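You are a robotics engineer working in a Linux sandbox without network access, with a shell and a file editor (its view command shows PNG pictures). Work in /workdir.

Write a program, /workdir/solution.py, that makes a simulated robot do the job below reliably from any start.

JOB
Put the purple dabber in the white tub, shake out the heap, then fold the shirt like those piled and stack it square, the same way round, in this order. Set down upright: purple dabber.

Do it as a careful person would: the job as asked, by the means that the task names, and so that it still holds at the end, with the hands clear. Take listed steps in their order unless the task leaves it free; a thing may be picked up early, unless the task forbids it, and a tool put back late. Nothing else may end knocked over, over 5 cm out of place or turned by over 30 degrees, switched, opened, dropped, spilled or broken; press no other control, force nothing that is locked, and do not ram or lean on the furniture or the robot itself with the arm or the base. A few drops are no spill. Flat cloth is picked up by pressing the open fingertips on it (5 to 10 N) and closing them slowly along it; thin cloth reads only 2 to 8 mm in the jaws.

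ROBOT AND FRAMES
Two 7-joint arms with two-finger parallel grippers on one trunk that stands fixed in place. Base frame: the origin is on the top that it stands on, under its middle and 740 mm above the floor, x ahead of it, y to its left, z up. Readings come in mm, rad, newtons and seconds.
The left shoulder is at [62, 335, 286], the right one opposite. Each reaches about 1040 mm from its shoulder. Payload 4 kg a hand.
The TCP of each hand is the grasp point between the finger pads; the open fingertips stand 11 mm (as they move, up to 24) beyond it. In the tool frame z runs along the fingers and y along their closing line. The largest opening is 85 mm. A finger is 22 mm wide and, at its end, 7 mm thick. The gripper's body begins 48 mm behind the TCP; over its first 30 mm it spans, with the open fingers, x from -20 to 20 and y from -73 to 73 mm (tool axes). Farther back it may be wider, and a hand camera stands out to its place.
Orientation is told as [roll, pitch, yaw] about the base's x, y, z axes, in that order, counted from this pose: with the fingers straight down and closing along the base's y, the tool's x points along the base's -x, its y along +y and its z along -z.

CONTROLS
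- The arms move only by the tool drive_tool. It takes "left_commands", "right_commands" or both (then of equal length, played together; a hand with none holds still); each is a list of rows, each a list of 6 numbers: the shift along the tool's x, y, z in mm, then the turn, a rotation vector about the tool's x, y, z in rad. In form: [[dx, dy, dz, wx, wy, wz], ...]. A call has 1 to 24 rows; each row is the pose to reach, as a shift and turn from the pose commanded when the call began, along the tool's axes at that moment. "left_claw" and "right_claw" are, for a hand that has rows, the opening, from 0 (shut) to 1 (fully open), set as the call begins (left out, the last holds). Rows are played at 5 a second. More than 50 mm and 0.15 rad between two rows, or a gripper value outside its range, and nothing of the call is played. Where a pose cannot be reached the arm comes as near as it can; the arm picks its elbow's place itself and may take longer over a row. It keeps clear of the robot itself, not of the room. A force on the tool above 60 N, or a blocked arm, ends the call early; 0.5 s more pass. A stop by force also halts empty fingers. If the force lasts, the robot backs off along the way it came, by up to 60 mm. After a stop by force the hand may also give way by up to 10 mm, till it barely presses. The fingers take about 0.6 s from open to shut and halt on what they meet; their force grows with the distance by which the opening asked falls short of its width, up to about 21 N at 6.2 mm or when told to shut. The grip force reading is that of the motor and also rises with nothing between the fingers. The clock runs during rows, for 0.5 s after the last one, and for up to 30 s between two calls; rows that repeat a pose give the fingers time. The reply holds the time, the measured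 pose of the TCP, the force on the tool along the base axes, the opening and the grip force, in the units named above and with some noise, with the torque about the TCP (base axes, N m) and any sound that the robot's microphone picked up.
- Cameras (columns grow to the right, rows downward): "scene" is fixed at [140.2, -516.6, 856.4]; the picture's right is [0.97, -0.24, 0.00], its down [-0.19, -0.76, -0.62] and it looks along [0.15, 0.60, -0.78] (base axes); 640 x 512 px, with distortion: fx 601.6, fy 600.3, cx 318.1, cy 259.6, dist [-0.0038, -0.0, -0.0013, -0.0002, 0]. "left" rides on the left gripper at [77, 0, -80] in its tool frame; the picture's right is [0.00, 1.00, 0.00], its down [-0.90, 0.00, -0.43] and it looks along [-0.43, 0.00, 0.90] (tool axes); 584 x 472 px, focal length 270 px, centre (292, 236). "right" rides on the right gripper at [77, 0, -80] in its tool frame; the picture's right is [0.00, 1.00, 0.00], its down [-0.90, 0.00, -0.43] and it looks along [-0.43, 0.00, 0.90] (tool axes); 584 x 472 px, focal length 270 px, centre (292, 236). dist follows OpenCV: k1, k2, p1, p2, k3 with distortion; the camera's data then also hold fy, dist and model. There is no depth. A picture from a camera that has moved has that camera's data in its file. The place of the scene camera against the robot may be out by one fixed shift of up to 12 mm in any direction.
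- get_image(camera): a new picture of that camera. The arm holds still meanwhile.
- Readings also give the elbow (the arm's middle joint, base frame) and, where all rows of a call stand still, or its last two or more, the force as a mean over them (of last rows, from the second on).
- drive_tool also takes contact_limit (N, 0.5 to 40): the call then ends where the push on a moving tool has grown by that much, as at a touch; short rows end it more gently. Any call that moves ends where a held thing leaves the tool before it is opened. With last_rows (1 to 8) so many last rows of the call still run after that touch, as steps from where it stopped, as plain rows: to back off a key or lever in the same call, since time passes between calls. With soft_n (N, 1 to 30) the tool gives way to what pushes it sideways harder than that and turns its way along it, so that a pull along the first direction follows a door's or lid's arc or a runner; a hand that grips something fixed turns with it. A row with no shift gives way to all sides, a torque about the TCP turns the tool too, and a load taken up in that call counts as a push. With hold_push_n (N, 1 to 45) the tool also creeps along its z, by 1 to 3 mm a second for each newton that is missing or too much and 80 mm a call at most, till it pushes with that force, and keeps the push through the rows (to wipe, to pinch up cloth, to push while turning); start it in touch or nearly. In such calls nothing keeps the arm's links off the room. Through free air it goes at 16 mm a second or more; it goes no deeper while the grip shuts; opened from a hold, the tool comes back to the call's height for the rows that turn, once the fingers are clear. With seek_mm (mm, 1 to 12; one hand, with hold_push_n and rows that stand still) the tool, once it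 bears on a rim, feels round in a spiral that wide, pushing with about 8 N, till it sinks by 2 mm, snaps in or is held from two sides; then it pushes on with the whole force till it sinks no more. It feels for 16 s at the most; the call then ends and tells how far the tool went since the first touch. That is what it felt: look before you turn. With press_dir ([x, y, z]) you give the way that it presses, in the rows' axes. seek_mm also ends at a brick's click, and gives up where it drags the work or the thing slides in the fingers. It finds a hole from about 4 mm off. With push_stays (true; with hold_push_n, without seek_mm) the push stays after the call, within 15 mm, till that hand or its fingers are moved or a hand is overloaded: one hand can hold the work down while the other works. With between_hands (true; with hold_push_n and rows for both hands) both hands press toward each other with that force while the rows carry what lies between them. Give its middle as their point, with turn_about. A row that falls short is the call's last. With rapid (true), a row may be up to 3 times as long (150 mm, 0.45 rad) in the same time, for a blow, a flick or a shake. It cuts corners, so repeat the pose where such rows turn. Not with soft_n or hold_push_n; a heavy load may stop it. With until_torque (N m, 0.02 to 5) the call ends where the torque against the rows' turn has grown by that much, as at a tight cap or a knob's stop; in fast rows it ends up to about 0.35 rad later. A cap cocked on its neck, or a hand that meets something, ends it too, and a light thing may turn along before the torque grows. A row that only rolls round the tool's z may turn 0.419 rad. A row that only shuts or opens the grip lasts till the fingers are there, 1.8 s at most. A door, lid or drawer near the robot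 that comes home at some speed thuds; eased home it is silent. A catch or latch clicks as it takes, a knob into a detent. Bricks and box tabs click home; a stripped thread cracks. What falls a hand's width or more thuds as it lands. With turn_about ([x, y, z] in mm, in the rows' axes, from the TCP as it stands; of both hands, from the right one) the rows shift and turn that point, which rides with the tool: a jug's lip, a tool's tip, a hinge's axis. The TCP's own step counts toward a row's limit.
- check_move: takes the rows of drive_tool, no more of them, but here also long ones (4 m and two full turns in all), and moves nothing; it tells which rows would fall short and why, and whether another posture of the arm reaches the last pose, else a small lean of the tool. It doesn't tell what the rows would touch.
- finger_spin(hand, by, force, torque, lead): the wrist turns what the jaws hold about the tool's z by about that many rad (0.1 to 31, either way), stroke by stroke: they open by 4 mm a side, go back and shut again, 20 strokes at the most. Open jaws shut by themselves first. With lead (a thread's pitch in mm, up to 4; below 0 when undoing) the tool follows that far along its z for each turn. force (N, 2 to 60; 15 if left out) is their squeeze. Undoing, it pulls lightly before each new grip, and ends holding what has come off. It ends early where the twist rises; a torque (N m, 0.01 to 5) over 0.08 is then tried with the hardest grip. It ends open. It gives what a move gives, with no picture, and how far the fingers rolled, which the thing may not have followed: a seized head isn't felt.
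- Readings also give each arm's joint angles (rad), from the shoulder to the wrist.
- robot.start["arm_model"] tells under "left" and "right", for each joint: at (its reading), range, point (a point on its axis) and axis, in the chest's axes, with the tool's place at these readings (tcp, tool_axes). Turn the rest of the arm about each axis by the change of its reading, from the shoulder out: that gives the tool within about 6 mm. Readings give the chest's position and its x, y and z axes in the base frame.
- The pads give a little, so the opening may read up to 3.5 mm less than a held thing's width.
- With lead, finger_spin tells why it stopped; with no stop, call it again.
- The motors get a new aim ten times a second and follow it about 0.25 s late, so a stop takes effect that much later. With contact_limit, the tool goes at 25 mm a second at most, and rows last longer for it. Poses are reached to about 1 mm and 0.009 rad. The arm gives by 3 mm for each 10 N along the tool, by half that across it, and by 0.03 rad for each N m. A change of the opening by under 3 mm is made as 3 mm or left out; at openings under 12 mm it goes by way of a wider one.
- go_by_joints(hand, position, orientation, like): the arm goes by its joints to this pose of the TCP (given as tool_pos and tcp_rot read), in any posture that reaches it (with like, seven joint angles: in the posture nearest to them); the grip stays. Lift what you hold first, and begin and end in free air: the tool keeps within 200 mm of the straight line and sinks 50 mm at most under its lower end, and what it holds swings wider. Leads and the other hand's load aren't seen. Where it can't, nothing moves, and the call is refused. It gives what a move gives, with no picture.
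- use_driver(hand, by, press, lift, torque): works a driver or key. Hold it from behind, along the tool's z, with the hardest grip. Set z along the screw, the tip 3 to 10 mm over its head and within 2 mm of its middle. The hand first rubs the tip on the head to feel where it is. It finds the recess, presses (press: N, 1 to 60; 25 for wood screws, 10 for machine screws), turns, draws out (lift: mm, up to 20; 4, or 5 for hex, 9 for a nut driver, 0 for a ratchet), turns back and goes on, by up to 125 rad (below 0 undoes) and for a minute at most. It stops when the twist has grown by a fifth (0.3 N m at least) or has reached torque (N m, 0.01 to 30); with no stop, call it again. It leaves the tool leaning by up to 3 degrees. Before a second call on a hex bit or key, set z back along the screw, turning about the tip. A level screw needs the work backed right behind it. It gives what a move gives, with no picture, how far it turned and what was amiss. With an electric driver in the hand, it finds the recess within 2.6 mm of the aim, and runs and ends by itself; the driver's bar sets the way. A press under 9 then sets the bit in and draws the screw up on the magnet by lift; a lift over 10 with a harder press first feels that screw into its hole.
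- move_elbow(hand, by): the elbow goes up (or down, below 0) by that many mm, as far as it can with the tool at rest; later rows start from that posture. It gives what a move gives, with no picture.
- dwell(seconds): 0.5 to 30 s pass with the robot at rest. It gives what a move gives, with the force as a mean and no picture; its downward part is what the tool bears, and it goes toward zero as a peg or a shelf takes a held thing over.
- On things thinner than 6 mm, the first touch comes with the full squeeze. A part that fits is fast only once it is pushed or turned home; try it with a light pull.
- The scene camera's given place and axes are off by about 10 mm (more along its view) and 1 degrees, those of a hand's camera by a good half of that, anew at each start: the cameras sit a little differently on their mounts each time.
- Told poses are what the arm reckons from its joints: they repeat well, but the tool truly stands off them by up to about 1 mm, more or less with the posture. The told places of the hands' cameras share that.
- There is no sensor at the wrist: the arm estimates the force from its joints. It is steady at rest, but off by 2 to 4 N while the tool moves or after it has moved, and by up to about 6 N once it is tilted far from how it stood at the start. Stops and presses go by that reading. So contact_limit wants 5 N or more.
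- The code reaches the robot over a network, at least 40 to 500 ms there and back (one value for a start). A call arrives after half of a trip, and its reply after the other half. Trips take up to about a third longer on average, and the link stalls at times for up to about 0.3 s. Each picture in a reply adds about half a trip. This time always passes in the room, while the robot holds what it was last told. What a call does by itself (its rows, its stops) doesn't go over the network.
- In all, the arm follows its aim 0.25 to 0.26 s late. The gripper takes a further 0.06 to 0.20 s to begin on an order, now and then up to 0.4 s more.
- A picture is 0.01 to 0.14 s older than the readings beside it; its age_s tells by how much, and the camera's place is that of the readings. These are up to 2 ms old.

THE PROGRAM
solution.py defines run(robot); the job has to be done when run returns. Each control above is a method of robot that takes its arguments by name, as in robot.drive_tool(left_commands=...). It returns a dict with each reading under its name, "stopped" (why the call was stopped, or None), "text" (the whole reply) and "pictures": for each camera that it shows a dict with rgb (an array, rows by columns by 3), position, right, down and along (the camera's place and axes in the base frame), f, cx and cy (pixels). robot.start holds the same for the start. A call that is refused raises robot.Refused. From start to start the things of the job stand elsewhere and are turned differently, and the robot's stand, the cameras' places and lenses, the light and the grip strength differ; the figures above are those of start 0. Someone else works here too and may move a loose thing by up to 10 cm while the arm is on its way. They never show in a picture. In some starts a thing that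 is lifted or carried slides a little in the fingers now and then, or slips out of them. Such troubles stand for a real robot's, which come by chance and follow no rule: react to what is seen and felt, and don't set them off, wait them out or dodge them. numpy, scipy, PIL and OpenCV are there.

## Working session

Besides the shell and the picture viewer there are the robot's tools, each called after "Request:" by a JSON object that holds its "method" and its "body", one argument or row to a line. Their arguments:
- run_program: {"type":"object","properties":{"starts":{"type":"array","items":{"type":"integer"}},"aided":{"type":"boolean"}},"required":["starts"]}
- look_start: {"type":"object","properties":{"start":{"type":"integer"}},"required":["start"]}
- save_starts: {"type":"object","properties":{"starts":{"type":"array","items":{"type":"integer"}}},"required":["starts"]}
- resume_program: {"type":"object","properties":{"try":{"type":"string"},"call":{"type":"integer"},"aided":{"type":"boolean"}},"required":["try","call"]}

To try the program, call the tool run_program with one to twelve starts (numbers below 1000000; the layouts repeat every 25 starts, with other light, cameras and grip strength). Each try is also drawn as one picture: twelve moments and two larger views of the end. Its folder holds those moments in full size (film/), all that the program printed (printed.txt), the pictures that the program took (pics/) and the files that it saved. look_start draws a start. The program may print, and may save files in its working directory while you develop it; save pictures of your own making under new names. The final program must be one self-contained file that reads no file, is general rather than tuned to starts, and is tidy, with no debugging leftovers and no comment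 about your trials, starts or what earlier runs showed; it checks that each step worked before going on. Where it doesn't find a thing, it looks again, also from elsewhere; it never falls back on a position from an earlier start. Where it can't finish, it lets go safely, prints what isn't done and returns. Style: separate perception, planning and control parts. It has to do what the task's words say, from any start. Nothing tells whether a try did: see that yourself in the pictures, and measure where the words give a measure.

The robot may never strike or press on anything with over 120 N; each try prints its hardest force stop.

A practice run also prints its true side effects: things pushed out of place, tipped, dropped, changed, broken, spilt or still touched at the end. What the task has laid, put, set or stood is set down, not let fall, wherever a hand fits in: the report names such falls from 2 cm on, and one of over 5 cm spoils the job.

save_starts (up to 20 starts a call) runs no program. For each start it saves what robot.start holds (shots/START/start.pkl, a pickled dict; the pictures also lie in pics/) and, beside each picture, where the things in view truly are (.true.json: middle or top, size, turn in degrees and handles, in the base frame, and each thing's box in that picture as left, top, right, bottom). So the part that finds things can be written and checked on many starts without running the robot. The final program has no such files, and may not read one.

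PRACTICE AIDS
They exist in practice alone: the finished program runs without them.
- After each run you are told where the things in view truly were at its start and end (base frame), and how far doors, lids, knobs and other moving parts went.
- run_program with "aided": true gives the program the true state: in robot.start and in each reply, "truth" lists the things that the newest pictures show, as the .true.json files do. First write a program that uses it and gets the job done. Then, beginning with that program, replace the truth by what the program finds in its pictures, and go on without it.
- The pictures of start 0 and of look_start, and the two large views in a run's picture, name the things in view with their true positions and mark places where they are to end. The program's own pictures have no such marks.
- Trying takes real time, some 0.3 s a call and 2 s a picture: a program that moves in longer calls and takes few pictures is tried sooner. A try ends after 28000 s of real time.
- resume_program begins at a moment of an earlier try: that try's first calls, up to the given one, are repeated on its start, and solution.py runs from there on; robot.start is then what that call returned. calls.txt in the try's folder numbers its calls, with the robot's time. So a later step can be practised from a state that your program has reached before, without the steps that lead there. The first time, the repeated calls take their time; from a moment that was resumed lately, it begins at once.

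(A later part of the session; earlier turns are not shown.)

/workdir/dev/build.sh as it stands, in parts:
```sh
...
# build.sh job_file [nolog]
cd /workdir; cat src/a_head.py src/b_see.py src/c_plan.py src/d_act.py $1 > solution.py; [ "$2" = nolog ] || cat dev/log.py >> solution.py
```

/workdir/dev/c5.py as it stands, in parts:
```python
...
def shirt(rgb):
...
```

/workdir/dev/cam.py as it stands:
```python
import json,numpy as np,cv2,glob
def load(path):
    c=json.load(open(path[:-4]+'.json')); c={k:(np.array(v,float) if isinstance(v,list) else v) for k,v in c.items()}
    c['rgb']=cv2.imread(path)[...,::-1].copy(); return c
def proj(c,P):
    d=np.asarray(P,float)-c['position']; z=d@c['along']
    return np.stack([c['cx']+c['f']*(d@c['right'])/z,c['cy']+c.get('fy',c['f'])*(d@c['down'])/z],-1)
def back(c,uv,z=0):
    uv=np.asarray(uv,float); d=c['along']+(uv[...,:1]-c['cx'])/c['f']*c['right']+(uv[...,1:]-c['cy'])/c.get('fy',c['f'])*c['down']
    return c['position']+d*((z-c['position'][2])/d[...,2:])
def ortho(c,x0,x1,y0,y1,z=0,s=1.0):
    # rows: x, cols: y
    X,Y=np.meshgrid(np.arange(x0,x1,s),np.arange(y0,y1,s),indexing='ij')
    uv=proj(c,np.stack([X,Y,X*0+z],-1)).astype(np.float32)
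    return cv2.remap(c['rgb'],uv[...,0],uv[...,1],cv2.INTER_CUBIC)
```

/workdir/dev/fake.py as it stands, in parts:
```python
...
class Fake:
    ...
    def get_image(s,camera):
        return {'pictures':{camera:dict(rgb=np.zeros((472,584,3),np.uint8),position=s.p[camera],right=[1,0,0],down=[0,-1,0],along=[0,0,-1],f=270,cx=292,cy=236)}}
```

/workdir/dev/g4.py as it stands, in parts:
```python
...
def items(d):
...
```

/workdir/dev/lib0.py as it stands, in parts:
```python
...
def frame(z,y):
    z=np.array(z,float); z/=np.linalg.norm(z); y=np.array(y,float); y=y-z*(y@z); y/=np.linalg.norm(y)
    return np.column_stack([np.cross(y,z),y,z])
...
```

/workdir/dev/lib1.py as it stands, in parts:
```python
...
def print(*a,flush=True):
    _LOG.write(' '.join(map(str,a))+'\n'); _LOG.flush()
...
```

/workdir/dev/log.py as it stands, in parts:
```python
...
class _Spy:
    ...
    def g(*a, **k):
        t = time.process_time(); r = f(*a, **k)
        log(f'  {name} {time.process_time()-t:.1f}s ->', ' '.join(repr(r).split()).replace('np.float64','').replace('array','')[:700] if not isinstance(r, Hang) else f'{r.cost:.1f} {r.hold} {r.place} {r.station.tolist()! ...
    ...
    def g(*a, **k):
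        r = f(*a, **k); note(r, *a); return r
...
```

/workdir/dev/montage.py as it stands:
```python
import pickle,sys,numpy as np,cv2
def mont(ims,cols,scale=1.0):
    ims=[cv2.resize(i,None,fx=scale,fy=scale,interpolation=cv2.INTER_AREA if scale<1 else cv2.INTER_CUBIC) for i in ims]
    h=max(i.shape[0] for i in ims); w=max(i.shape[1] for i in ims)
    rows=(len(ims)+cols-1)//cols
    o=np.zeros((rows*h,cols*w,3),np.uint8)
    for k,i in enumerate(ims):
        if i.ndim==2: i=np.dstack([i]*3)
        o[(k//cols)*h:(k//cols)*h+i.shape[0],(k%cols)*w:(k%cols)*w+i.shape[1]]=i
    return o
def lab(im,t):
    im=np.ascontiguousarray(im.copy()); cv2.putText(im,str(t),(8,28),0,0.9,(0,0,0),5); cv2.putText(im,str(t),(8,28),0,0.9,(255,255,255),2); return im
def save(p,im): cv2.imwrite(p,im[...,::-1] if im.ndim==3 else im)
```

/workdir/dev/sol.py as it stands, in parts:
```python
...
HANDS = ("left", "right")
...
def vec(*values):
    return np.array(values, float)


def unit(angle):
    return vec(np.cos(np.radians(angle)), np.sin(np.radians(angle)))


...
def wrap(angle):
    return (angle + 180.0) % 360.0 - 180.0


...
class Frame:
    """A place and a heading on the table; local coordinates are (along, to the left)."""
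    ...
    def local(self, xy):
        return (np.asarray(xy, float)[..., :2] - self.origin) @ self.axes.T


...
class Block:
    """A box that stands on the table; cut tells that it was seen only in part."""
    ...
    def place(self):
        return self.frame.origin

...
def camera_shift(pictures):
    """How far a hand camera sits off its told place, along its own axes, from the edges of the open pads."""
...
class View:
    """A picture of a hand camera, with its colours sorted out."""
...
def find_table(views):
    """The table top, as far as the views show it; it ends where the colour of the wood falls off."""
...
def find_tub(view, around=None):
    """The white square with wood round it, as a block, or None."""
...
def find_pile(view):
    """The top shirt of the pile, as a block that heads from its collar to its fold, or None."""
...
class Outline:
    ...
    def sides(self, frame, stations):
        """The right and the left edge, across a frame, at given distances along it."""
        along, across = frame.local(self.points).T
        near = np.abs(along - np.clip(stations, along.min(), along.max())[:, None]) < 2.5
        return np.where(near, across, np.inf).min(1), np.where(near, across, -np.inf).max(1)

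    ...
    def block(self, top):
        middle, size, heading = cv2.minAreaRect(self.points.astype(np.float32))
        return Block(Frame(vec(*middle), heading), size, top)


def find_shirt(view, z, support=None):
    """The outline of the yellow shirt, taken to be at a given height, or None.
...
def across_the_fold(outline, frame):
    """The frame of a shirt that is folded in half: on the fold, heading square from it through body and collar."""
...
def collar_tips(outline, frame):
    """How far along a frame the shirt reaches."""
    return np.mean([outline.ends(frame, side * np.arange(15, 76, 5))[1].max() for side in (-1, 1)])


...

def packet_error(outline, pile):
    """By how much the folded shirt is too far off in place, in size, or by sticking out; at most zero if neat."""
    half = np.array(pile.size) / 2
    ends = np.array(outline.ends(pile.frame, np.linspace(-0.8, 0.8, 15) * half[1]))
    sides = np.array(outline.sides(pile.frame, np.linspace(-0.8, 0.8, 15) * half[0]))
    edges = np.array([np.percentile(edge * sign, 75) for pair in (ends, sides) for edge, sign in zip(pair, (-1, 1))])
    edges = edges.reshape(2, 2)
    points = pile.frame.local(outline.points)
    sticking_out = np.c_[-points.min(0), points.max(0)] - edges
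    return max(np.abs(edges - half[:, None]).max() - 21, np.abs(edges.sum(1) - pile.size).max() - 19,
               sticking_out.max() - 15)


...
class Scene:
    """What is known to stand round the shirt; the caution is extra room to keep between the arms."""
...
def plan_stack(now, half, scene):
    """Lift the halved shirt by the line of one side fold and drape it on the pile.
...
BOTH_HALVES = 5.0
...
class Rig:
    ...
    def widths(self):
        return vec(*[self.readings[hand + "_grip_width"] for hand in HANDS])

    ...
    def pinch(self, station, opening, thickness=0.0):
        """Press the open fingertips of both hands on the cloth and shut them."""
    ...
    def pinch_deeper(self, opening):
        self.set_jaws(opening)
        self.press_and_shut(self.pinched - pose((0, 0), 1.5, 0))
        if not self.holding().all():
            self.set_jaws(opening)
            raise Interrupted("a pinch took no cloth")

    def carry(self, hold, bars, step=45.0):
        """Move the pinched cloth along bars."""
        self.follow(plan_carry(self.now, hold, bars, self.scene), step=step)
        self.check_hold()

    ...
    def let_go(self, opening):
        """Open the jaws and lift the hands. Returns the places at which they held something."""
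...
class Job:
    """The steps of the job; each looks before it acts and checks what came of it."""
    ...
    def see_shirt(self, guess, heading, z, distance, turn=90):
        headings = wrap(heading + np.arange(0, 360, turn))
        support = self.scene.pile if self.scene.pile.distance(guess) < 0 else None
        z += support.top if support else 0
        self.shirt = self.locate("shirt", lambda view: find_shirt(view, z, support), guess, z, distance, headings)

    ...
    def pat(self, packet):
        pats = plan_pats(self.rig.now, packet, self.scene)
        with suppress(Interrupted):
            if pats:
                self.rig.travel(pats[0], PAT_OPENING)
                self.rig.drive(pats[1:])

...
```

View /workdir/viz/t.png

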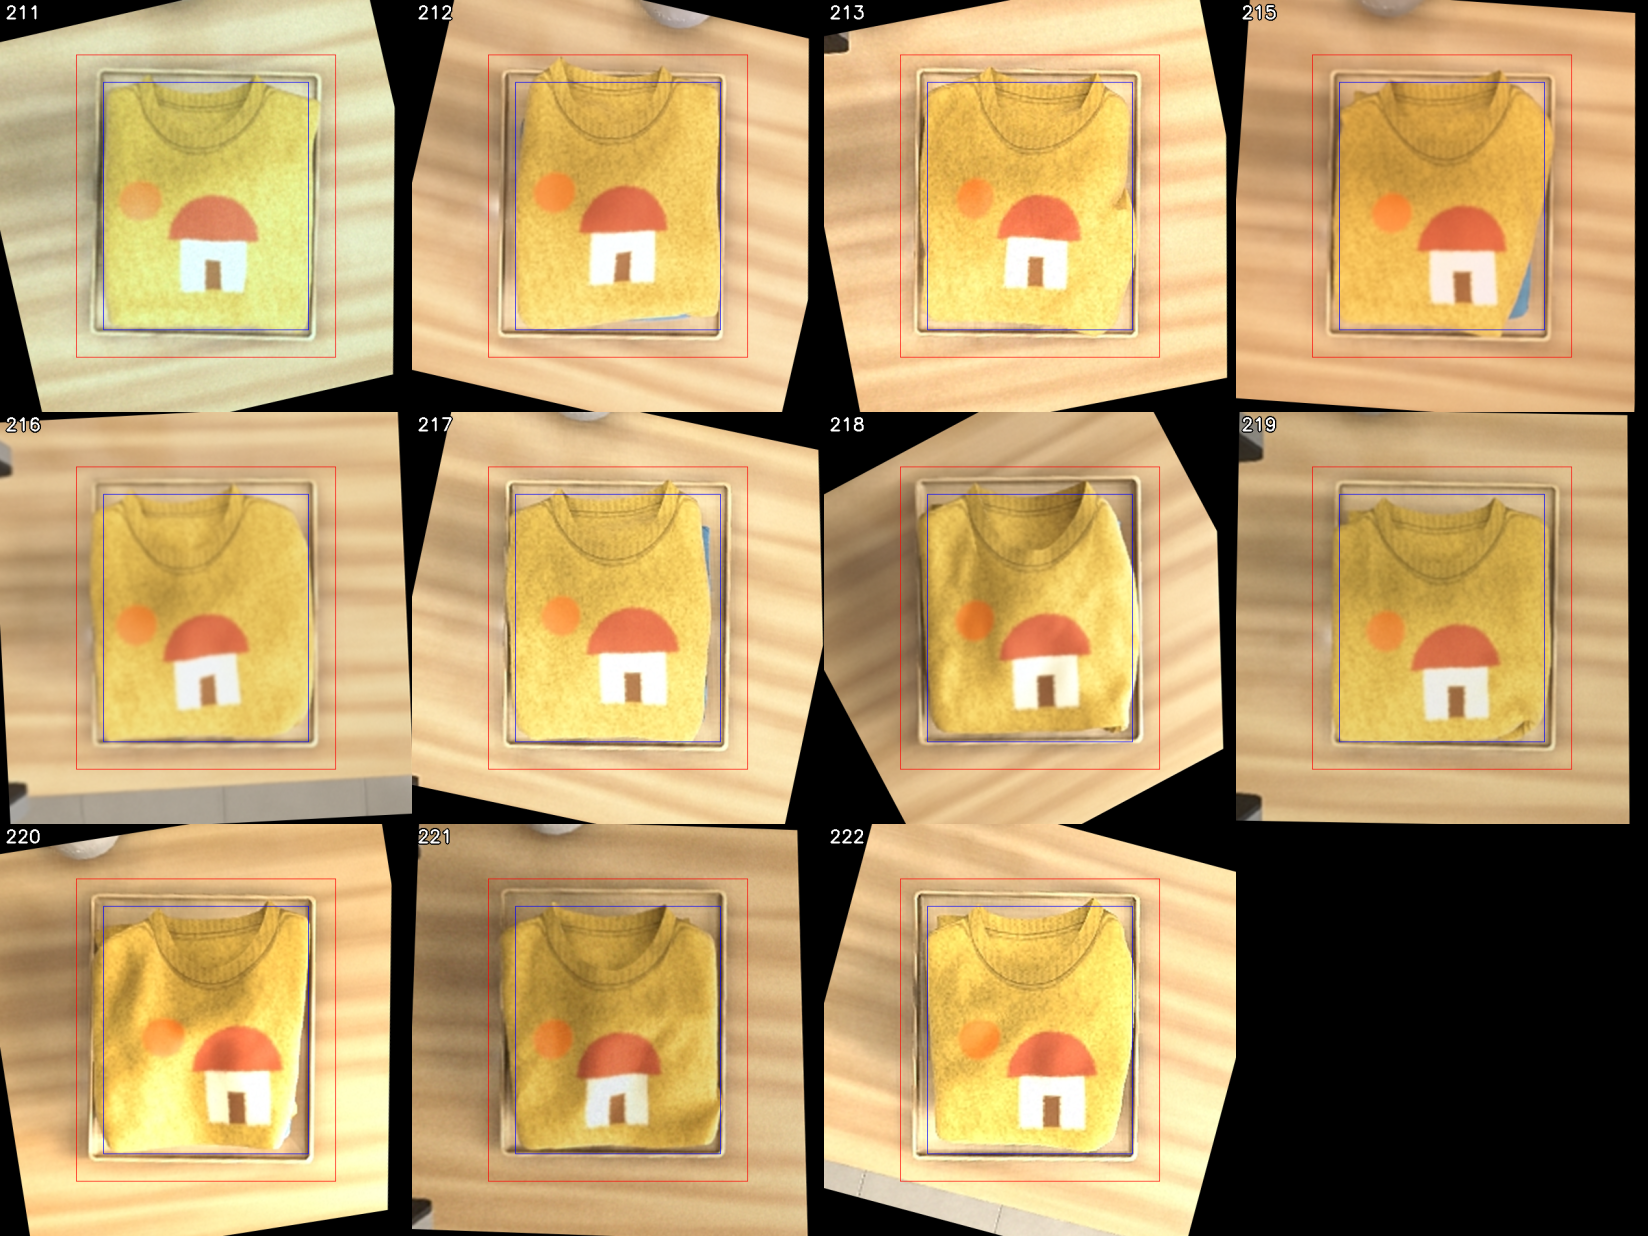

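```bash
cd /workdir; diff runs/043_start182/solution.py final_v8.py | head -90; tail -32 runs/047_start215/calls.txt; ls runs/047_start215/pics/*.png | xargs -n1 basename | tr '\n' ' '
```

```text
1652,1671d1651
< 
< 
< def setup(robot):
<     job = Job(robot); rig, scene = job.rig, job.scene
<     scene.table = Block(Frame(vec(0, 220), 0), (1120, 1344), 0)
<     scene.tub = Block(Frame(vec(446, -308), 24), (115, 115), 40)
<     scene.pile = Block(Frame(vec(319, 389), -1.3), (227, 189), 46)
<     log('find_pile', 'Block(frame=Frame(origin=([319., 389.]), heading=-1.3')
<     return job, rig, scene, scene.pile
< 
< 
< def square_up(outline, frame):
<     for _ in range(2):
<         offsets = np.arange(-120, 121, 10.0)
<         slope, start = stats.theilslopes(outline.ends(frame, offsets)[0], offsets)[:2]
<         frame = Frame(frame.world((start, 0)), frame.heading - np.degrees(np.arctan(slope)))
<         frame.origin = frame.world((0, np.median(np.mean(outline.sides(frame, np.arange(20, 220, 10.0)), 0))))
<     return frame
< 
< 
1673,1750c1653,1667
<     job = Job(robot); rig, scene = job.rig, job.scene
<     scene.table = Block(Frame(vec(0, 246), 0), (1032, 1292), 0)
<     scene.tub = Block(Frame(vec(396, -224), 78), (115, 115), 40)
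<     scene.pile = pile = Block(Frame(vec(287.4, 478.0), -6.84), (227.7, 188.9), 46)
<     half = Frame(vec(301.9, -84.9), 89.74)
<     fold = plan_stack(rig.now, half, scene)
<     down = standing_on(fold.station, 1, 40)
<     print('measured', rig.now, 'planned', down, 'widths', rig.widths().tolist())
<     rig.now, rig.openings = down, np.zeros(2)
<     rig.pinched = down; print('collar hand', np.argmax(half.local(rig.now)[:, 0])); rig.pinch_deeper(40); print('again', rig.widths().tolist(), rig.readings['left_force'], rig.readings['right_force'])
<     rig.carry(fold.hold, fold.way[:5], step=38); print('lifted', rig.widths().tolist()); peek(job)
<     rig.carry(fold.hold, fold.way[4:], step=25)
<     rig.let_go(47); job.pat(fold.place)
<     job.see_shirt(pile.place, pile.frame.heading, 15, 370)
<     print('error', packet_error(job.shirt, pile))
< 
< 
< # ---- development logging ----
< import time, json, builtins, traceback
< np.set_printoptions(precision=0, suppress=True, linewidth=200)
< _LOG = open('log.txt', 'w'); _T = time.time(); _C = time.process_time()
< def log(*a):
<     _LOG.write(' '.join(map(str, a)) + '\n'); _LOG.flush()
< def _dev(rep, h):
<     p = pose_of(h, vec(*rep[h + "_tool_pos"]), Rotation.from_euler("xyz", rep[h + "_tcp_rot"]).as_matrix() @ TOOL_AT_ZERO)
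<     _RAW.write(json.dumps([h] + [list(map(float, rep[h + k])) for k in ('_tool_pos', '_tcp_rot', '_elbow', '_joint angles')]) + '\n'); _RAW.flush()
<     return length(Posture(h, p).elbow - rep[h + '_elbow'])
< _RAW = open('raw.txt', 'w')
< def peek(job): job.rig.robot.get_image(camera='scene')
< class _Spy:
<     def __init__(s, robot): s.r = robot; s.Refused = robot.Refused; s.n = 0; s.start = robot.start
<     def __getattr__(s, name):
<         def call(**kw):
<             s.n += 1
<             rep = getattr(s.r, name)(**kw)
<             who = '<'.join(f.name for f in traceback.extract_stack()[-2:-6:-1] if f.name not in ('drive', 'call'))
<             if 'left_tool_pos' in rep:
<                 g = lambda v: ' '.join(f'{x:.0f}' for x in v)
<                 extra = [l for l in rep['text'].split('\n') if not l.startswith(('left_', 'right_', 'chest', 'clock', 'left joints', 'right joints'))]
<                 log(f"#{s.n} {who} t={rep['clock']} ({time.time()-_T:.0f}s cpu {time.process_time()-_C:.0f}) " + ' '.join(
<                     f"{h[0].upper()}({g(rep[h+'_tool_pos'])}) w{rep[h+'_grip_width']} F({g(rep[h+'_force'])}) e{_dev(rep, h):.0f}" for h in HANDS), rep['stopped'] or '', extra or '')
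<             else:
<                 log(f"#{s.n} {who} {name} {kw}")
<                 for t in rep.get('truth') or []:
<                     if t.get('name', '').startswith('yellow'): log('   truth', {k: v for k, v in t.items() if k not in ('name', 'box')}.__repr__().replace('.0', ''))
<             return rep
<         return call
< _run = run
< def run(robot):
<     spy = _Spy(robot)
<     if 'left_tool_pos' not in robot.start: spy.start = spy.dwell(seconds=0.5)
<     try: _run(spy)
<     except Exception: log(traceback.format_exc()); builtins.print(traceback.format_exc().splitlines()[-1])
< def report(o, frame):
<     st = np.arange(10, 450, 30.0); st = st[st < frame.local(o.points)[:, 0].max()]
<     log('frame', frame, 'area', round(o.area), 'cut', o.cut, 'roof', None if o.roof is None else frame.local(o.roof))
<     log('   sides', *o.sides(frame, st)); log('   ends', *o.ends(frame, np.arange(-90, 91, 15)))
< def _tell(name):
<     f = globals()[name]
<     def g(*a, **k):
<         t = time.process_time(); r = f(*a, **k)
<         log(f'  {name} {time.process_time()-t:.1f}s ->', ' '.join(repr(r).split()).replace('np.float64','').replace('array','')[:700] if not isinstance(r, Hang) else f'{r.cost:.1f} {r.hold} {r.place} {r.station.tolist()!r:.0}'); return r
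<     globals()[name] = g
< for _n in ('plan_into_tub', 'plan_righting', 'shows_tub', 'plan_corner_hang', 'plan_hem_hang', 'plan_half_fold', 'find_dabber', 'find_tub', 'find_pile', 'camera_shift'): _tell(_n)
< 
< def _after(name, note):
<     f = globals()[name]
<     def g(*a, **k):
81 201.8 s drive_tool
82 203.4 s drive_tool
83 204.4 s move_elbow
84 204.5 s get_image
85 207.4 s drive_tool
86 210.1 s drive_tool
87 210.2 s get_image
88 214.1 s drive_tool
89 217.6 s drive_tool
90 218.9 s move_elbow
91 220.5 s drive_tool
92 226.1 s drive_tool
93 229.0 s drive_tool
94 231.6 s drive_tool
95 232.7 s move_elbow
96 235.7 s drive_tool
97 239.2 s drive_tool
98 240.5 s move_elbow
99 243.0 s drive_tool
100 244.5 s move_elbow
101 245.7 s drive_tool
102 247.0 s drive_tool
103 251.4 s drive_tool
104 252.6 s move_elbow
105 255.8 s drive_tool
106 257.8 s drive_tool
107 259.4 s drive_tool
108 259.5 s get_image
109 262.0 s drive_tool
110 262.1 s get_image
111 269.6 s go_by_joints
112 274.7 s go_by_joints
000_left.png 000_right.png 000_scene.png 005_left.png 006_right.png 010_left.png 014_left.png 018_right.png 025_right.png 033_left.png 036_left.png 068_left.png 088_right.png 108_left.png 111_left.png 136_left.png 138_right.png 
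```

```bash
cd /workdir/dev && cat > state.py <<'E'
"""state.py RUN_DIR : the program's knowledge just before stacking, as code"""
import sys,glob
from cam import *
import sol
d='/workdir/runs/'+sys.argv[1]
fs=sorted(glob.glob(d+'/pics/*t.png'))[2:]; shs={}
def view(f):
    hand=f.split('_')[-1][:-4]
    if hand not in shs: shs[hand]=sol.camera_shift([load(g) for g in fs if g.endswith(hand+'.png')][:3])
    return sol.View(load(f),shs[hand],[])
table=sol.find_table([view(f) for f in fs[:2]]); tub=sol.find_tub(view(fs[2])); pile=sol.find_pile(view(fs[-4]))
oh=sol.find_shirt(view(fs[-3]),12)
half=min((sol.across_the_fold(oh,sol.Frame(oh.block(0).place-115*sol.unit(h),h)) for h in oh.block(0).frame.heading+np.arange(0,360,90)),key=lambda fr:abs(sol.collar_tips(oh,fr)-228)+abs(fr.local(oh.roof)[0]-85))
B=lambda b:f'Block(Frame(vec({b.place[0]:.1f},{b.place[1]:.1f}),{b.frame.heading:.2f}),({b.size[0]:.1f},{b.size[1]:.1f}),{b.top})'
print(f'''    scene.table={B(table)}; scene.tub={B(tub)}; scene.pile=pile={B(pile)}
    half=Frame(vec({half.origin[0]:.1f},{half.origin[1]:.1f}),{sol.wrap(half.heading):.2f})
    rig.shifts={{{", ".join(f"'{h}':vec(*{np.round(s,1).tolist()})" for h,s in shs.items())}}}; rig.pad_pictures={{h:[0]*4 for h in HANDS}}''')
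E
python3 state.py 047_start215 > st215.txt; cat st215.txt; cat > mkexp.sh <<'E'
#!/bin/bash
# mkexp.sh state_file dwell [sed-expr]
cd /workdir; sed -e "${3:-s/zzzz/z/}" final_v10.py > solution.py
cat >> solution.py <<EOF


def run(robot):
    job = Job(robot); rig, scene = job.rig, job.scene
    if 'left_tool_pos' not in robot.start: pass
$(cat dev/$1)
    fold = plan_stack(rig.now, half, scene)
    rig.pinch(fold.station, 40, 1); print('bite', rig.widths())
    if rig.widths()[np.argmax(half.local(rig.now)[:, 0])] < BOTH_HALVES:
        rig.pinch_deeper(40)
    rig.carry(fold.hold, fold.way[:5], step=38)
    robot.get_image(camera='scene')
    if $2:
        robot.dwell(seconds=$2); robot.get_image(camera='scene')
    rig.carry(fold.hold, fold.way[4:], step=25)
    rig.let_go(47); job.pat(fold.place)
    job.see_shirt(pile.place, pile.frame.heading, 15, 370)
    r, l = job.shirt.sides(pile.frame, np.array([-.55, 0, .7]) * pile.size[0] / 2)
    print('error %.1f' % packet_error(job.shirt, pile), (-r - pile.size[1] / 2).round(), (l - pile.size[1] / 2).round())
EOF
E
bash mkexp.sh st215.txt 2.5
```

```text
    scene.table=Block(Frame(vec(0.0,222.0),0.00),(1128.0,1340.0),0); scene.tub=Block(Frame(vec(448.0,-220.0),80.00),(115.0,115.0),40.0); scene.pile=pile=Block(Frame(vec(306.4,405.0),3.91),(225.3,189.1),46.0)
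    half=Frame(vec(288.6,148.6),-74.56)
    rig.shifts={'left':vec(*[3.6, 0.6, 3.0]), 'right':vec(*[-0.3, 4.2, 0.3])}; rig.pad_pictures={h:[0]*4 for h in HANDS}
```

Request:
{"method": "resume_program", "body": {
  "try": "047_start215",
  "call": 86,
  "aided": true
}}

```text
start 215: the program ran to its end; ended at 263 s after 24 calls; force stops 0; side effects: none; picture: runs/048_start215/film.png
truly, at the start (base frame, mm): purple dabber middle [427.0, 211.0, 25.0], turned 61.0 degrees; dabber tub top [448.0, -219.0, 4.0], turned 84.0 degrees; yellow painting shirt middle [222.0, -159.0, 32.0], its own corners (two of the hem, then the upper outer ends) [[250.0, -119.0, 1.0], [231.0, -182.0, 1.0], [217.0, -247.0, 1.0], [198.0, -90.0, 1.0]], the middle of its top edge [219.0, -201.0, 34.0], 19% lying open; orange dabber middle [421.0, -185.0, 29.0], turned 84.0 degrees; white tub middle [448.0, -219.0, 20.0], turned 84.0 degrees
truly, at the end (base frame, mm): purple dabber middle [456.0, -230.0, 29.0], turned 39.0 degrees; dabber tub top [448.0, -219.0, 4.0], turned 84.0 degrees; yellow painting shirt middle [304.0, 403.0, 58.0], its own corners (two of the hem, then the upper outer ends) [[209.0, 356.0, 47.0], [226.0, 399.0, 47.0], [268.0, 388.0, 47.0], [298.0, 408.0, 59.0]], the middle of its top edge [190.0, 394.0, 61.0], 29% lying open; orange dabber middle [421.0, -185.0, 29.0], turned 84.0 degrees; folded blue painting shirt middle [305.0, 406.0, 35.0], turned 94.0 degrees; white tub middle [448.0, -219.0, 20.0], turned 84.0 degrees; folded red painting shirt middle [296.0, 402.0, 14.0], turned 93.0 degrees; shirt tray middle [302.0, 405.0, 7.0], turned 94.0 degrees
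bite [7.2 6.1]
error -2.5 [5. 5. 7.] [ 12.   7. -23.]
```

```bash
cd /workdir && cp final_v10.py solution.py; ls $(ls -d runs/* | tail -1)/pics/*.png
```

```text
runs/048_start215/pics/123_scene.png
runs/048_start215/pics/125_scene.png
runs/048_start215/pics/138_left.png
```

```bash
cd /workdir/dev && python3 - <<'E'
from montage import *
d='/workdir/runs/'
ims=[lab(cv2.imread(d+n+'.png')[...,::-1],n[-18:]) for n in ('047_start215/pics/111_left','048_start215/pics/123_scene','048_start215/pics/125_scene','047_start215/pics/136_left','048_start215/pics/138_left','047_start217/pics/'+sorted(__import__('os').listdir(d+'047_start217/pics'))[-5][:-4])]
save('/workdir/viz/t.png',mont(ims,3,0.85))
E
```

```text
(no output)
```

View /workdir/viz/t.png

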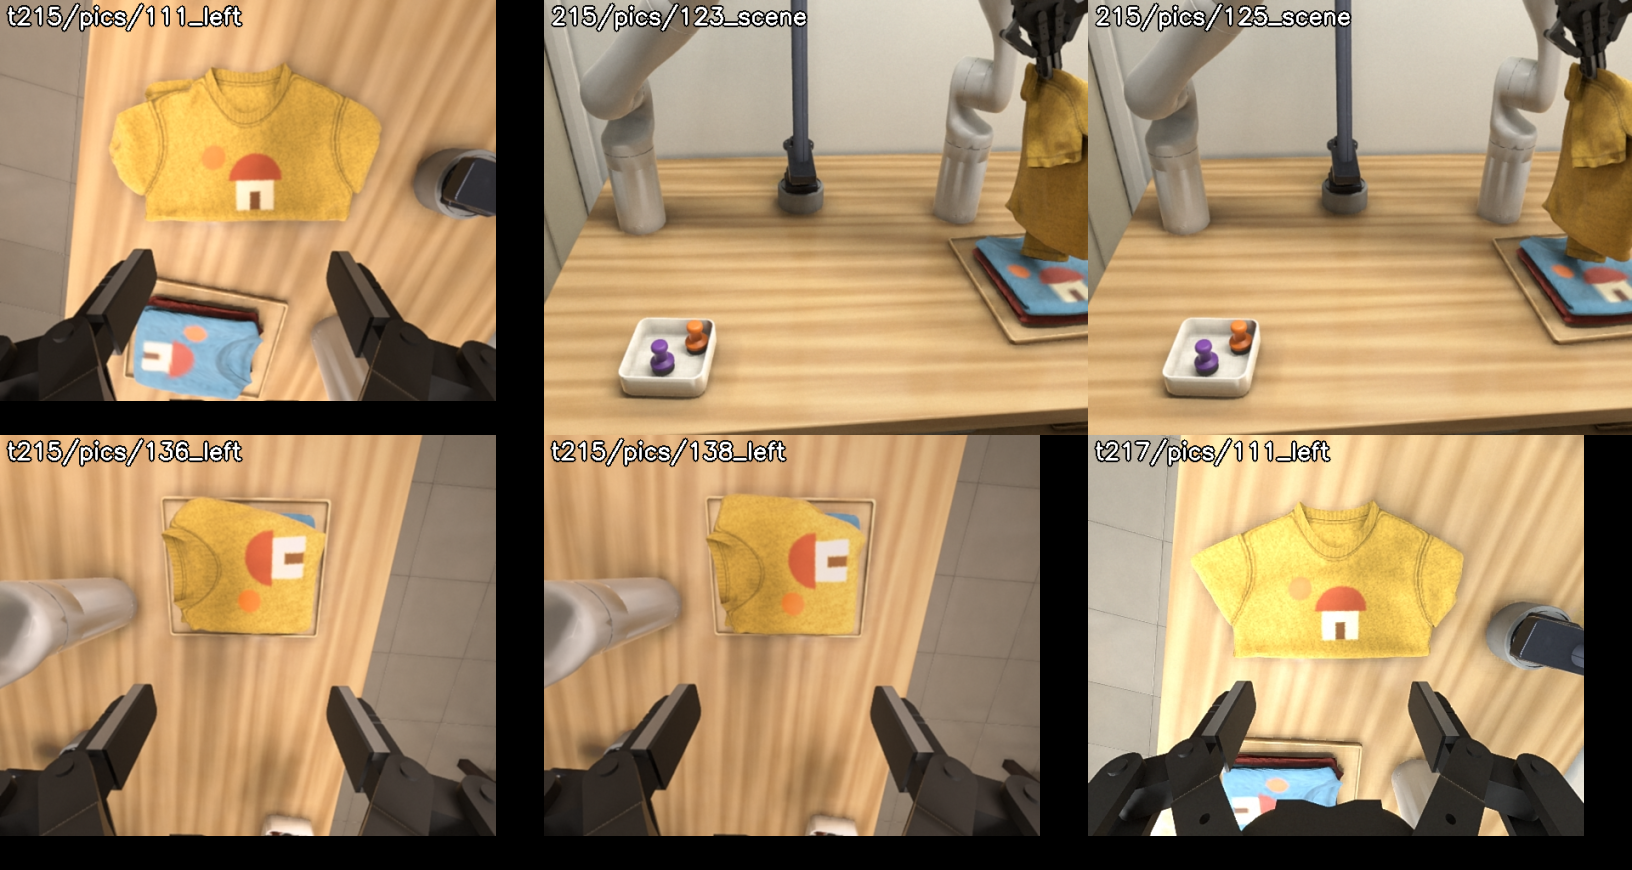

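View /workdir/runs/048_start215/film.png

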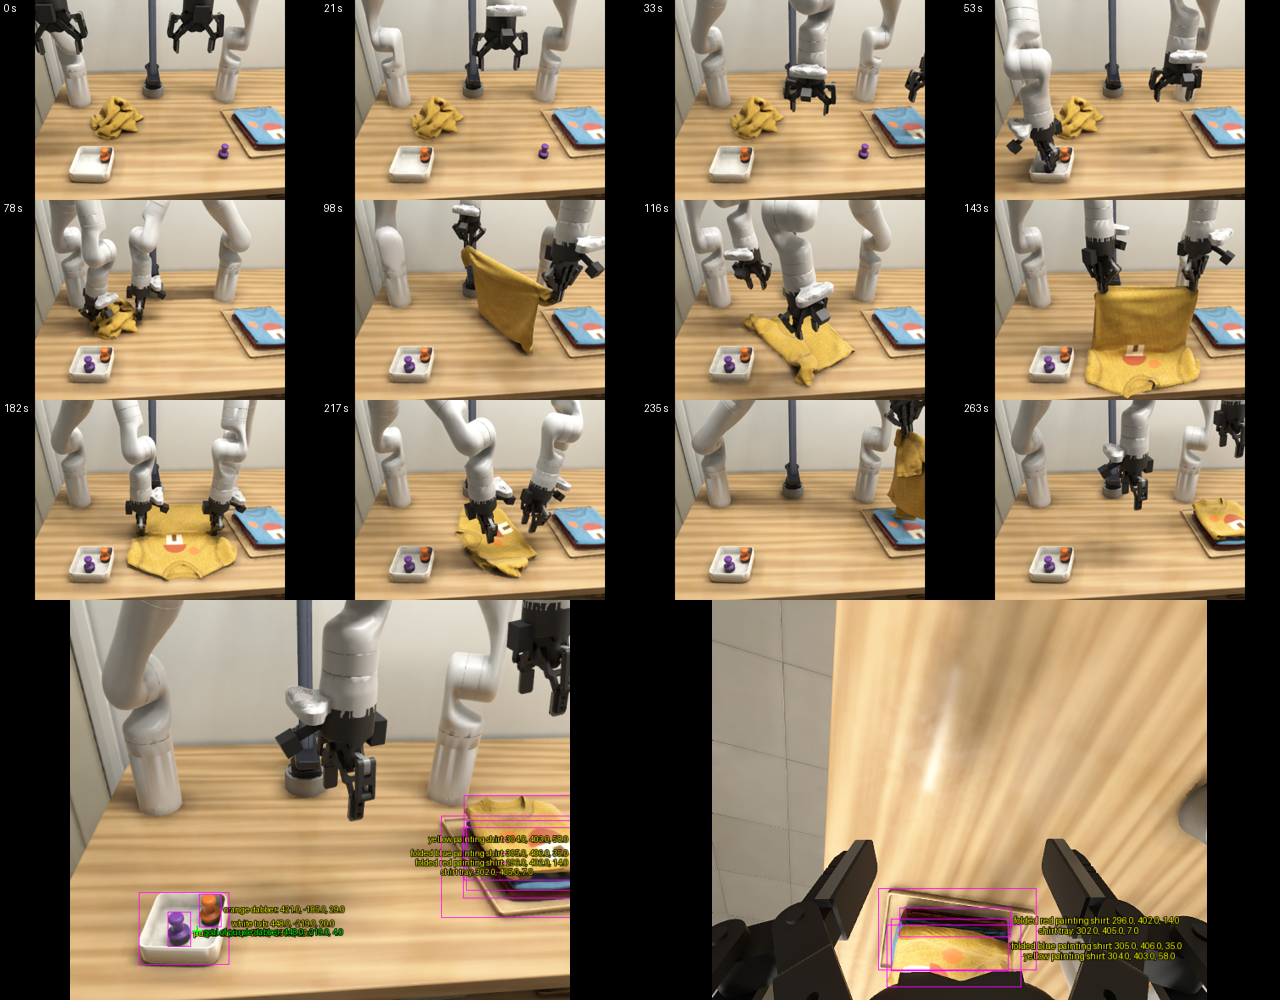

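```bash
cd /workdir/dev && cat > taper.py <<'E'
import sys,glob,pickle
from cam import *
import sol
rows=[]
for d in sorted(glob.glob('/workdir/runs/04[467]_start*'))[int(sys.argv[1])::2]:
    if d.endswith('214'): continue
    fs=sorted(glob.glob(d+'/pics/*t.png'))[2:]; shs={}
    def view(f):
        hand=f.split('_')[-1][:-4]
        if hand not in shs: shs[hand]=sol.camera_shift([load(g) for g in fs if g.endswith(hand+'.png')][:3])
        return sol.View(load(f),shs[hand],[])
    sc=sol.Scene(); sc.table=sol.find_table([view(f) for f in fs[:2]]); sc.tub=sol.find_tub(view(fs[2])); sc.pile=pile=sol.find_pile(view(fs[-4]))
    oh=sol.find_shirt(view(fs[-3]),12)
    half=min((sol.across_the_fold(oh,sol.Frame(oh.block(0).place-115*sol.unit(h),h)) for h in oh.block(0).frame.heading+np.arange(0,360,90)),key=lambda fr:abs(sol.collar_tips(oh,fr)-228)+abs(fr.local(oh.roof)[0]-85))
    plan=sol.plan_stack(sol.HOME,half,sc); side=np.sign(half.local(plan.way[0][:2])[1]); top=plan.place
    o=sol.find_shirt(view(fs[-2]),61,pile)
    far=np.abs(o.sides(top,np.array([35.,115,178]))[0 if side>0 else 1])-pile.size[1]/2
    near=np.abs(o.sides(top,np.array([35.,115,178]))[1 if side>0 else 0])-pile.size[1]/2
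    hf=np.abs(oh.sides(half,np.array([12.,50,100,162]))[0 if side>0 else 1]); hn=np.abs(oh.sides(half,np.array([12.,50,100,162]))[1 if side>0 else 0])
    rows.append((int(d[-3:]),side,*far,*near,*hf,*hn,sol.collar_tips(oh,half),*half.local(oh.roof)*(1,side),sol.wrap(top.heading-half.heading)*side))
pickle.dump(rows,open(f'/tmp/tap{sys.argv[1]}.pkl','wb'))
E
python3 taper.py 0 & python3 taper.py 1; wait; python3 - <<'E'
import pickle,numpy as np
np.set_printoptions(linewidth=200,suppress=True)
A=np.array(pickle.load(open('/tmp/tap0.pkl','rb'))+pickle.load(open('/tmp/tap1.pkl','rb'))); t=A[:,2]-A[:,4]; A=A[np.argsort(t)]; t=np.sort(t)
N='start side far35 far115 far178 n35 n115 n178 hf12 hf50 hf100 hf162 hn12 hn50 hn100 hn162 len roofx roofy turn'.split(); print(N); print(A.round().astype(int))
print('taper',t.mean().round(1),t.std().round(1),'far',A[:,2:5].mean(0).round(1),A[:,2:5].std(0).round(1))
for k,n in enumerate(N): print(n,'%.2f %.2f'%(np.corrcoef(A[:,k],t)[0,1],np.corrcoef(A[:,k],A[:,2])[0,1]),end=' | ')
E
```

```text
['start', 'side', 'far35', 'far115', 'far178', 'n35', 'n115', 'n178', 'hf12', 'hf50', 'hf100', 'hf162', 'hn12', 'hn50', 'hn100', 'hn162', 'len', 'roofx', 'roofy', 'turn']
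[[ 215    1  -23   -1    9    5    3   -1  167  183  196  186  160  175  199  182  224   83  -17 -102]
 [ 199    1  -30  -11    1   -3   -2   -3  164  197  205  183  160  171  199  177  224   85  -19  -91]
 [ 203    1  -18   -4    0   -5   -1    1  162  194  208  180  165  183  214  177  222   85  -17 -106]
 [ 196    1  -19   -4   -1    5    7    7  169  194  213  185  155  170  198  177  222   80  -19   47]
 [ 191    1  -23   -8   -6    3    8    6  168  168  189  194  160  167  199  181  226   87  -22 -107]
 [ 222    1  -22   -8   -5    1    4    6  162  174  198  174  169  183  204  182  224   84  -12 -104]
 [ 202    1  -16    0    0    6    9    7  154  182  193  170  172  185  227  196  223   87  -10  -90]
 [ 220    1  -17  -10   -3    9   11   11  175  183  206  194  153  165  188  166  222   81  -27   65]
 [ 190    1  -17   -9   -7    3    4    2  159  157  201  188  166  186  220  180  231   91  -13  -99]
 [ 200    1   -4    5    6    2    6   10  159  156  173  183  166  163  208  189  233   96  -14  -85]
 [ 194    1  -17   -5   -8    5    3    1  161  186  204  186  170  184  220  189  223   86  -13 -119]
 [ 208    1   -6    1    0   -1    1    1  155  170  189  161  165  168  187  190  216   79  -10   83]
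 [ 201   -1   -9   -4   -4    2    4    4  161  170  194  192  165  180  200  193  222   83   18 -106]
 [ 198    1   -5    1    0   16   14   12  159  156  182  195  170  165  202  198  234   94  -12  -90]
 [ 193    1   -6   -1   -2    8    6    7  163  192  204  183  163  180  210  176  220   83  -15   61]
 [ 195    1   -6    4   -2    6    8   10  162  173  194  188  168  179  208  194  223   86  -13   68]
 [ 209    1   -3    7    0   -1    3    2  156  156  180  190  163  178  205  179  226   87   -7    8]
 [ 217    1  -18   -9  -14    8    5    6  157  156  187  190  167  164  191  210  233   96  -10  -92]
 [ 219    1    3    7    7    3    4    3  166  188  209  178  160  181  204  173  222   84  -20 -104]
 [ 204    1   -7   -1   -4   11   10    9  158  161  183  193  171  167  214  190  229   91  -13  -62]
 [ 210   -1  -12   -8   -9    9    9   10  167  178  213  194  155  174  195  191  232   94    9  -95]
 [ 192    1   -8   -4   -6    6    9    7  158  163  188  194  169  164  199  201  233   93  -12  -93]
 [ 188    1  -14   -9  -12    4   10   13  167  180  201  186  152  161  198  168  221   83  -21   81]
 [ 216    1   -1    3    1    9    9    8  154  169  189  190  169  177  214  184  226   88   -9 -106]
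 [ 211   -1   -7   -4   -6    2    4    5  168  165  202  196  159  160  191  187  234   96    9  -91]
 [ 189   -1   -9   -6   -9   17    8    5  166  183  213  186  158  177  205  190  225   88    8  -12]
 [ 213    1   -2   -3   -3    5    7    4  154  155  193  193  165  159  188  207  231   93  -13   77]
 [ 221    1   -6   -5   -6    4    9    8  157  186  196  181  172  182  203  195  223   84   -8   48]
 [ 205   -1   -5   -4   -6    5    5    6  167  163  203  200  157  160  201  197  236   95   14 -104]
 [ 187   -1   -8   -3   -9   -2   -1   -2  167  177  214  192  161  188  196  189  226   86   14 -118]
 [ 218    1   -8    4   -9    3    4    6  162  178  199  188  164  174  200  193  224   83  -15   63]
 [ 197    1    2    2   -2    6    4    5  158  158  184  186  168  176  207  190  229   92  -11 -104]
 [ 206    1  -15  -12  -19    4    6    6  160  164  191  195  167  171  209  192  230   91  -12  -99]
 [ 212   -1   -5   -4  -11    5   -1    0  166  164  210  190  161  158  183  191  238   98   12 -118]
 [ 207    1   15    6    0    1    8   11  157  167  194  180  167  179  203  194  228   89  -19   83]]
taper -5.9 9.5 far [-9.9 -2.8 -4. ] [8.7 5.1 5.7]
start 0.02 0.12 | side -0.28 -0.10 | far35 0.81 1.00 | far115 0.28 0.72 | far178 -0.44 0.17 | n35 0.21 0.13 | n115 0.22 0.21 | n178 0.35 0.30 | hf12 -0.27 -0.36 | hf50 -0.46 -0.39 | hf100 -0.09 -0.25 | hf162 0.24 0.01 | hn12 0.16 0.20 | hn50 -0.12 -0.04 | hn100 -0.13 -0.04 | hn162 0.42 0.28 | len 0.37 0.22 | roofx 0.41 0.26 | roofy 0.36 0.19 | turn 0.23 0.28 | 
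```

```bash
cd /workdir && python3 - <<'E'
p='src/b_see.py'; s=open(p).read()
a=s.index('def packet_error'); b=s.index('sticking_out.max() - 15)')+len('sticking_out.max() - 15)')
s=s[:a]+'''def packet_error(outline, pile):
    """By how much the folded shirt is too far off in place, size, squareness or sticking out; at most zero if neat."""
    half = np.array(pile.size)[:, None] / 2
    ends = outline.ends(pile.frame, np.linspace(-0.8, 0.8, 15) * half[1])
    sides = outline.sides(pile.frame, np.linspace(-0.8, 0.8, 15) * half[0])
    hollows, edges = np.percentile(np.array([ends, sides]) * vec(-1, 1)[:, None], (10, 75), axis=-1)
    points = pile.frame.local(outline.points)
    sticking_out = np.c_[-points.min(0), points.max(0)] - edges
    return max(np.abs(edges - half).max() - 21, np.abs(edges.sum(1) - pile.size).max() - 19,
               (half - hollows).max() - 30, sticking_out.max() - 15)'''+s[b:]
open(p,'w').write(s)
E
bash dev/build.sh src/e_job.py nolog && python3 -m py_compile solution.py && awk 'length>120' solution.py | wc -l; cp solution.py dev/sol.py; cd dev; cat > comp2.py <<'E'
import sys,glob
from cam import *
import sol,sol9
for d in sorted(glob.glob('/workdir/runs/04[0467]_start*'))[int(sys.argv[1])::2]:
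    if d[-3:] in('214','182'): continue
    fs=sorted(glob.glob(d+'/pics/*t.png'))[2:]; shs={}
    def view(f):
        hand=f.split('_')[-1][:-4]
        if hand not in shs: shs[hand]=sol.camera_shift([load(g) for g in fs if g.endswith(hand+'.png')][:3])
        return sol.View(load(f),shs[hand],[])
    pile=sol.find_pile(view(fs[-4])); o=sol.find_shirt(view(fs[-2]),61,pile); half=np.array(pile.size)[:,None]/2
    h=np.percentile(np.array([o.ends(pile.frame,np.linspace(-.8,.8,15)*half[1]),o.sides(pile.frame,np.linspace(-.8,.8,15)*half[0])])*sol.vec(-1,1)[:,None],10,axis=-1)
    print(d[-3:],'old %.1f new %.1f'%(sol9.packet_error(o,pile),sol.packet_error(o,pile)),(half-h).ravel().round())
E
python3 comp2.py 0 > /tmp/a.txt & python3 comp2.py 1 > /tmp/b.txt; wait; sort /tmp/a.txt /tmp/b.txt
```

```text
0
175 old -9.1 new -9.1 [19. -2.  3. 10.]
177 old -5.3 new -5.3 [ 8.  9. -2.  5.]
179 old -11.3 new -11.3 [ 5. 11. -2. 12.]
181 old -8.4 new -8.4 [11.  8. -3.  9.]
183 old -6.1 new -6.1 [ 4. 18. -3.  9.]
185 old -8.1 new -8.1 [11.  5. 17. -4.]
187 old -11.3 new -11.3 [ 8.  9. 11.  2.]
189 old -8.8 new -8.8 [15. -1. 10. -5.]
191 old -9.0 new -8.8 [ 0. 20. -4. 21.]
193 old -9.2 new -9.2 [ 9.  3. -4.  6.]
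195 old -8.0 new -8.0 [13.  4. -5.  9.]
197 old -7.3 new -7.3 [10.  3. -4.  2.]
199 old -9.3 new -1.9 [14. 19.  4. 28.]
201 old -8.2 new -8.2 [10. 11.  7. -1.]
203 old -8.9 new -8.9 [12.  5.  6. 17.]
205 old -6.4 new -6.4 [ 3.  5.  7. -4.]
207 old 2.8 new 2.8 [13. 10. -2.  4.]
209 old -5.6 new -5.6 [5. 8. 1. 5.]
211 old -8.5 new -8.5 [11.  4.  7. -2.]
213 old -7.9 new -7.9 [ 0. -0. -3.  7.]
215 old -6.9 new -6.9 [ 6.  8.  1. 21.]
217 old -9.9 new -9.9 [ 6.  6. -3. 17.]
219 old -6.7 new -6.7 [18.  1. -2. -2.]
221 old -8.5 new -8.5 [10. 10. -4.  8.]
Traceback (most recent call last):
  File "/workdir/dev/comp2.py", line 11, in <module>
    pile=sol.find_pile(view(fs[-4])); o=sol.find_shirt(view(fs[-2]),61,pile); half=np.array(pile.size)[:,None]/2
                                                                                            ^^^^^^^^^
AttributeError: 'NoneType' object has no attribute 'size'
```

```bash
cd /workdir/dev && ls ../runs/040_start176/pics/*.png | xargs -n1 basename | tail -7 | tr '\n' ' '; echo; sed -i "s/in('214','182')/in('214','182','176')/" comp2.py && python3 comp2.py 1; cd ..; cp solution.py final_v10.py; md5sum solution.py
```

```text
060_left.png 081_left.png 103_left.png 107_right.png 110_right.png 130_left.png 134_right.png 
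178 old -7.4 new -7.4 [ 3. 12. -4.  8.]
180 old -8.7 new -8.7 [ 1.  3.  2. -1.]
184 old -1.8 new -1.8 [11. -1. -3.  3.]
186 old -8.5 new -8.5 [16.  4. 14. -5.]
188 old -7.5 new -7.5 [14.  5. -4. 15.]
190 old -5.6 new -5.6 [ 9.  7. -1. 16.]
192 old -11.1 new -11.1 [ 8.  6. -5.  9.]
194 old -5.7 new -5.7 [11.  6. -0. 16.]
196 old -6.8 new -6.8 [10.  7. -5. 17.]
198 old -4.0 new -4.0 [ 11.   2. -11.   5.]
200 old -3.3 new -3.3 [ 0. 12. -2.  3.]
202 old -6.8 new -6.8 [14.  7. -6. 14.]
204 old -7.0 new -7.0 [13.  3. -8.  7.]
206 old -9.4 new -9.4 [ 6.  8. -5. 19.]
208 old -9.6 new -9.6 [12. 10.  1.  7.]
210 old -8.0 new -8.0 [ 2.  4. 12. -9.]
212 old -7.2 new -7.2 [-2. 10. 12.  1.]
216 old -6.8 new -6.8 [10.  5. -8.  4.]
218 old -10.6 new -10.6 [ 6.  8. -2. 12.]
220 old -4.8 new -4.8 [13.  9. -9. 16.]
222 old -5.4 new -5.4 [ 9. 11. -1. 21.]
63794c8c8d0b28db8473099213964752  solution.py
```

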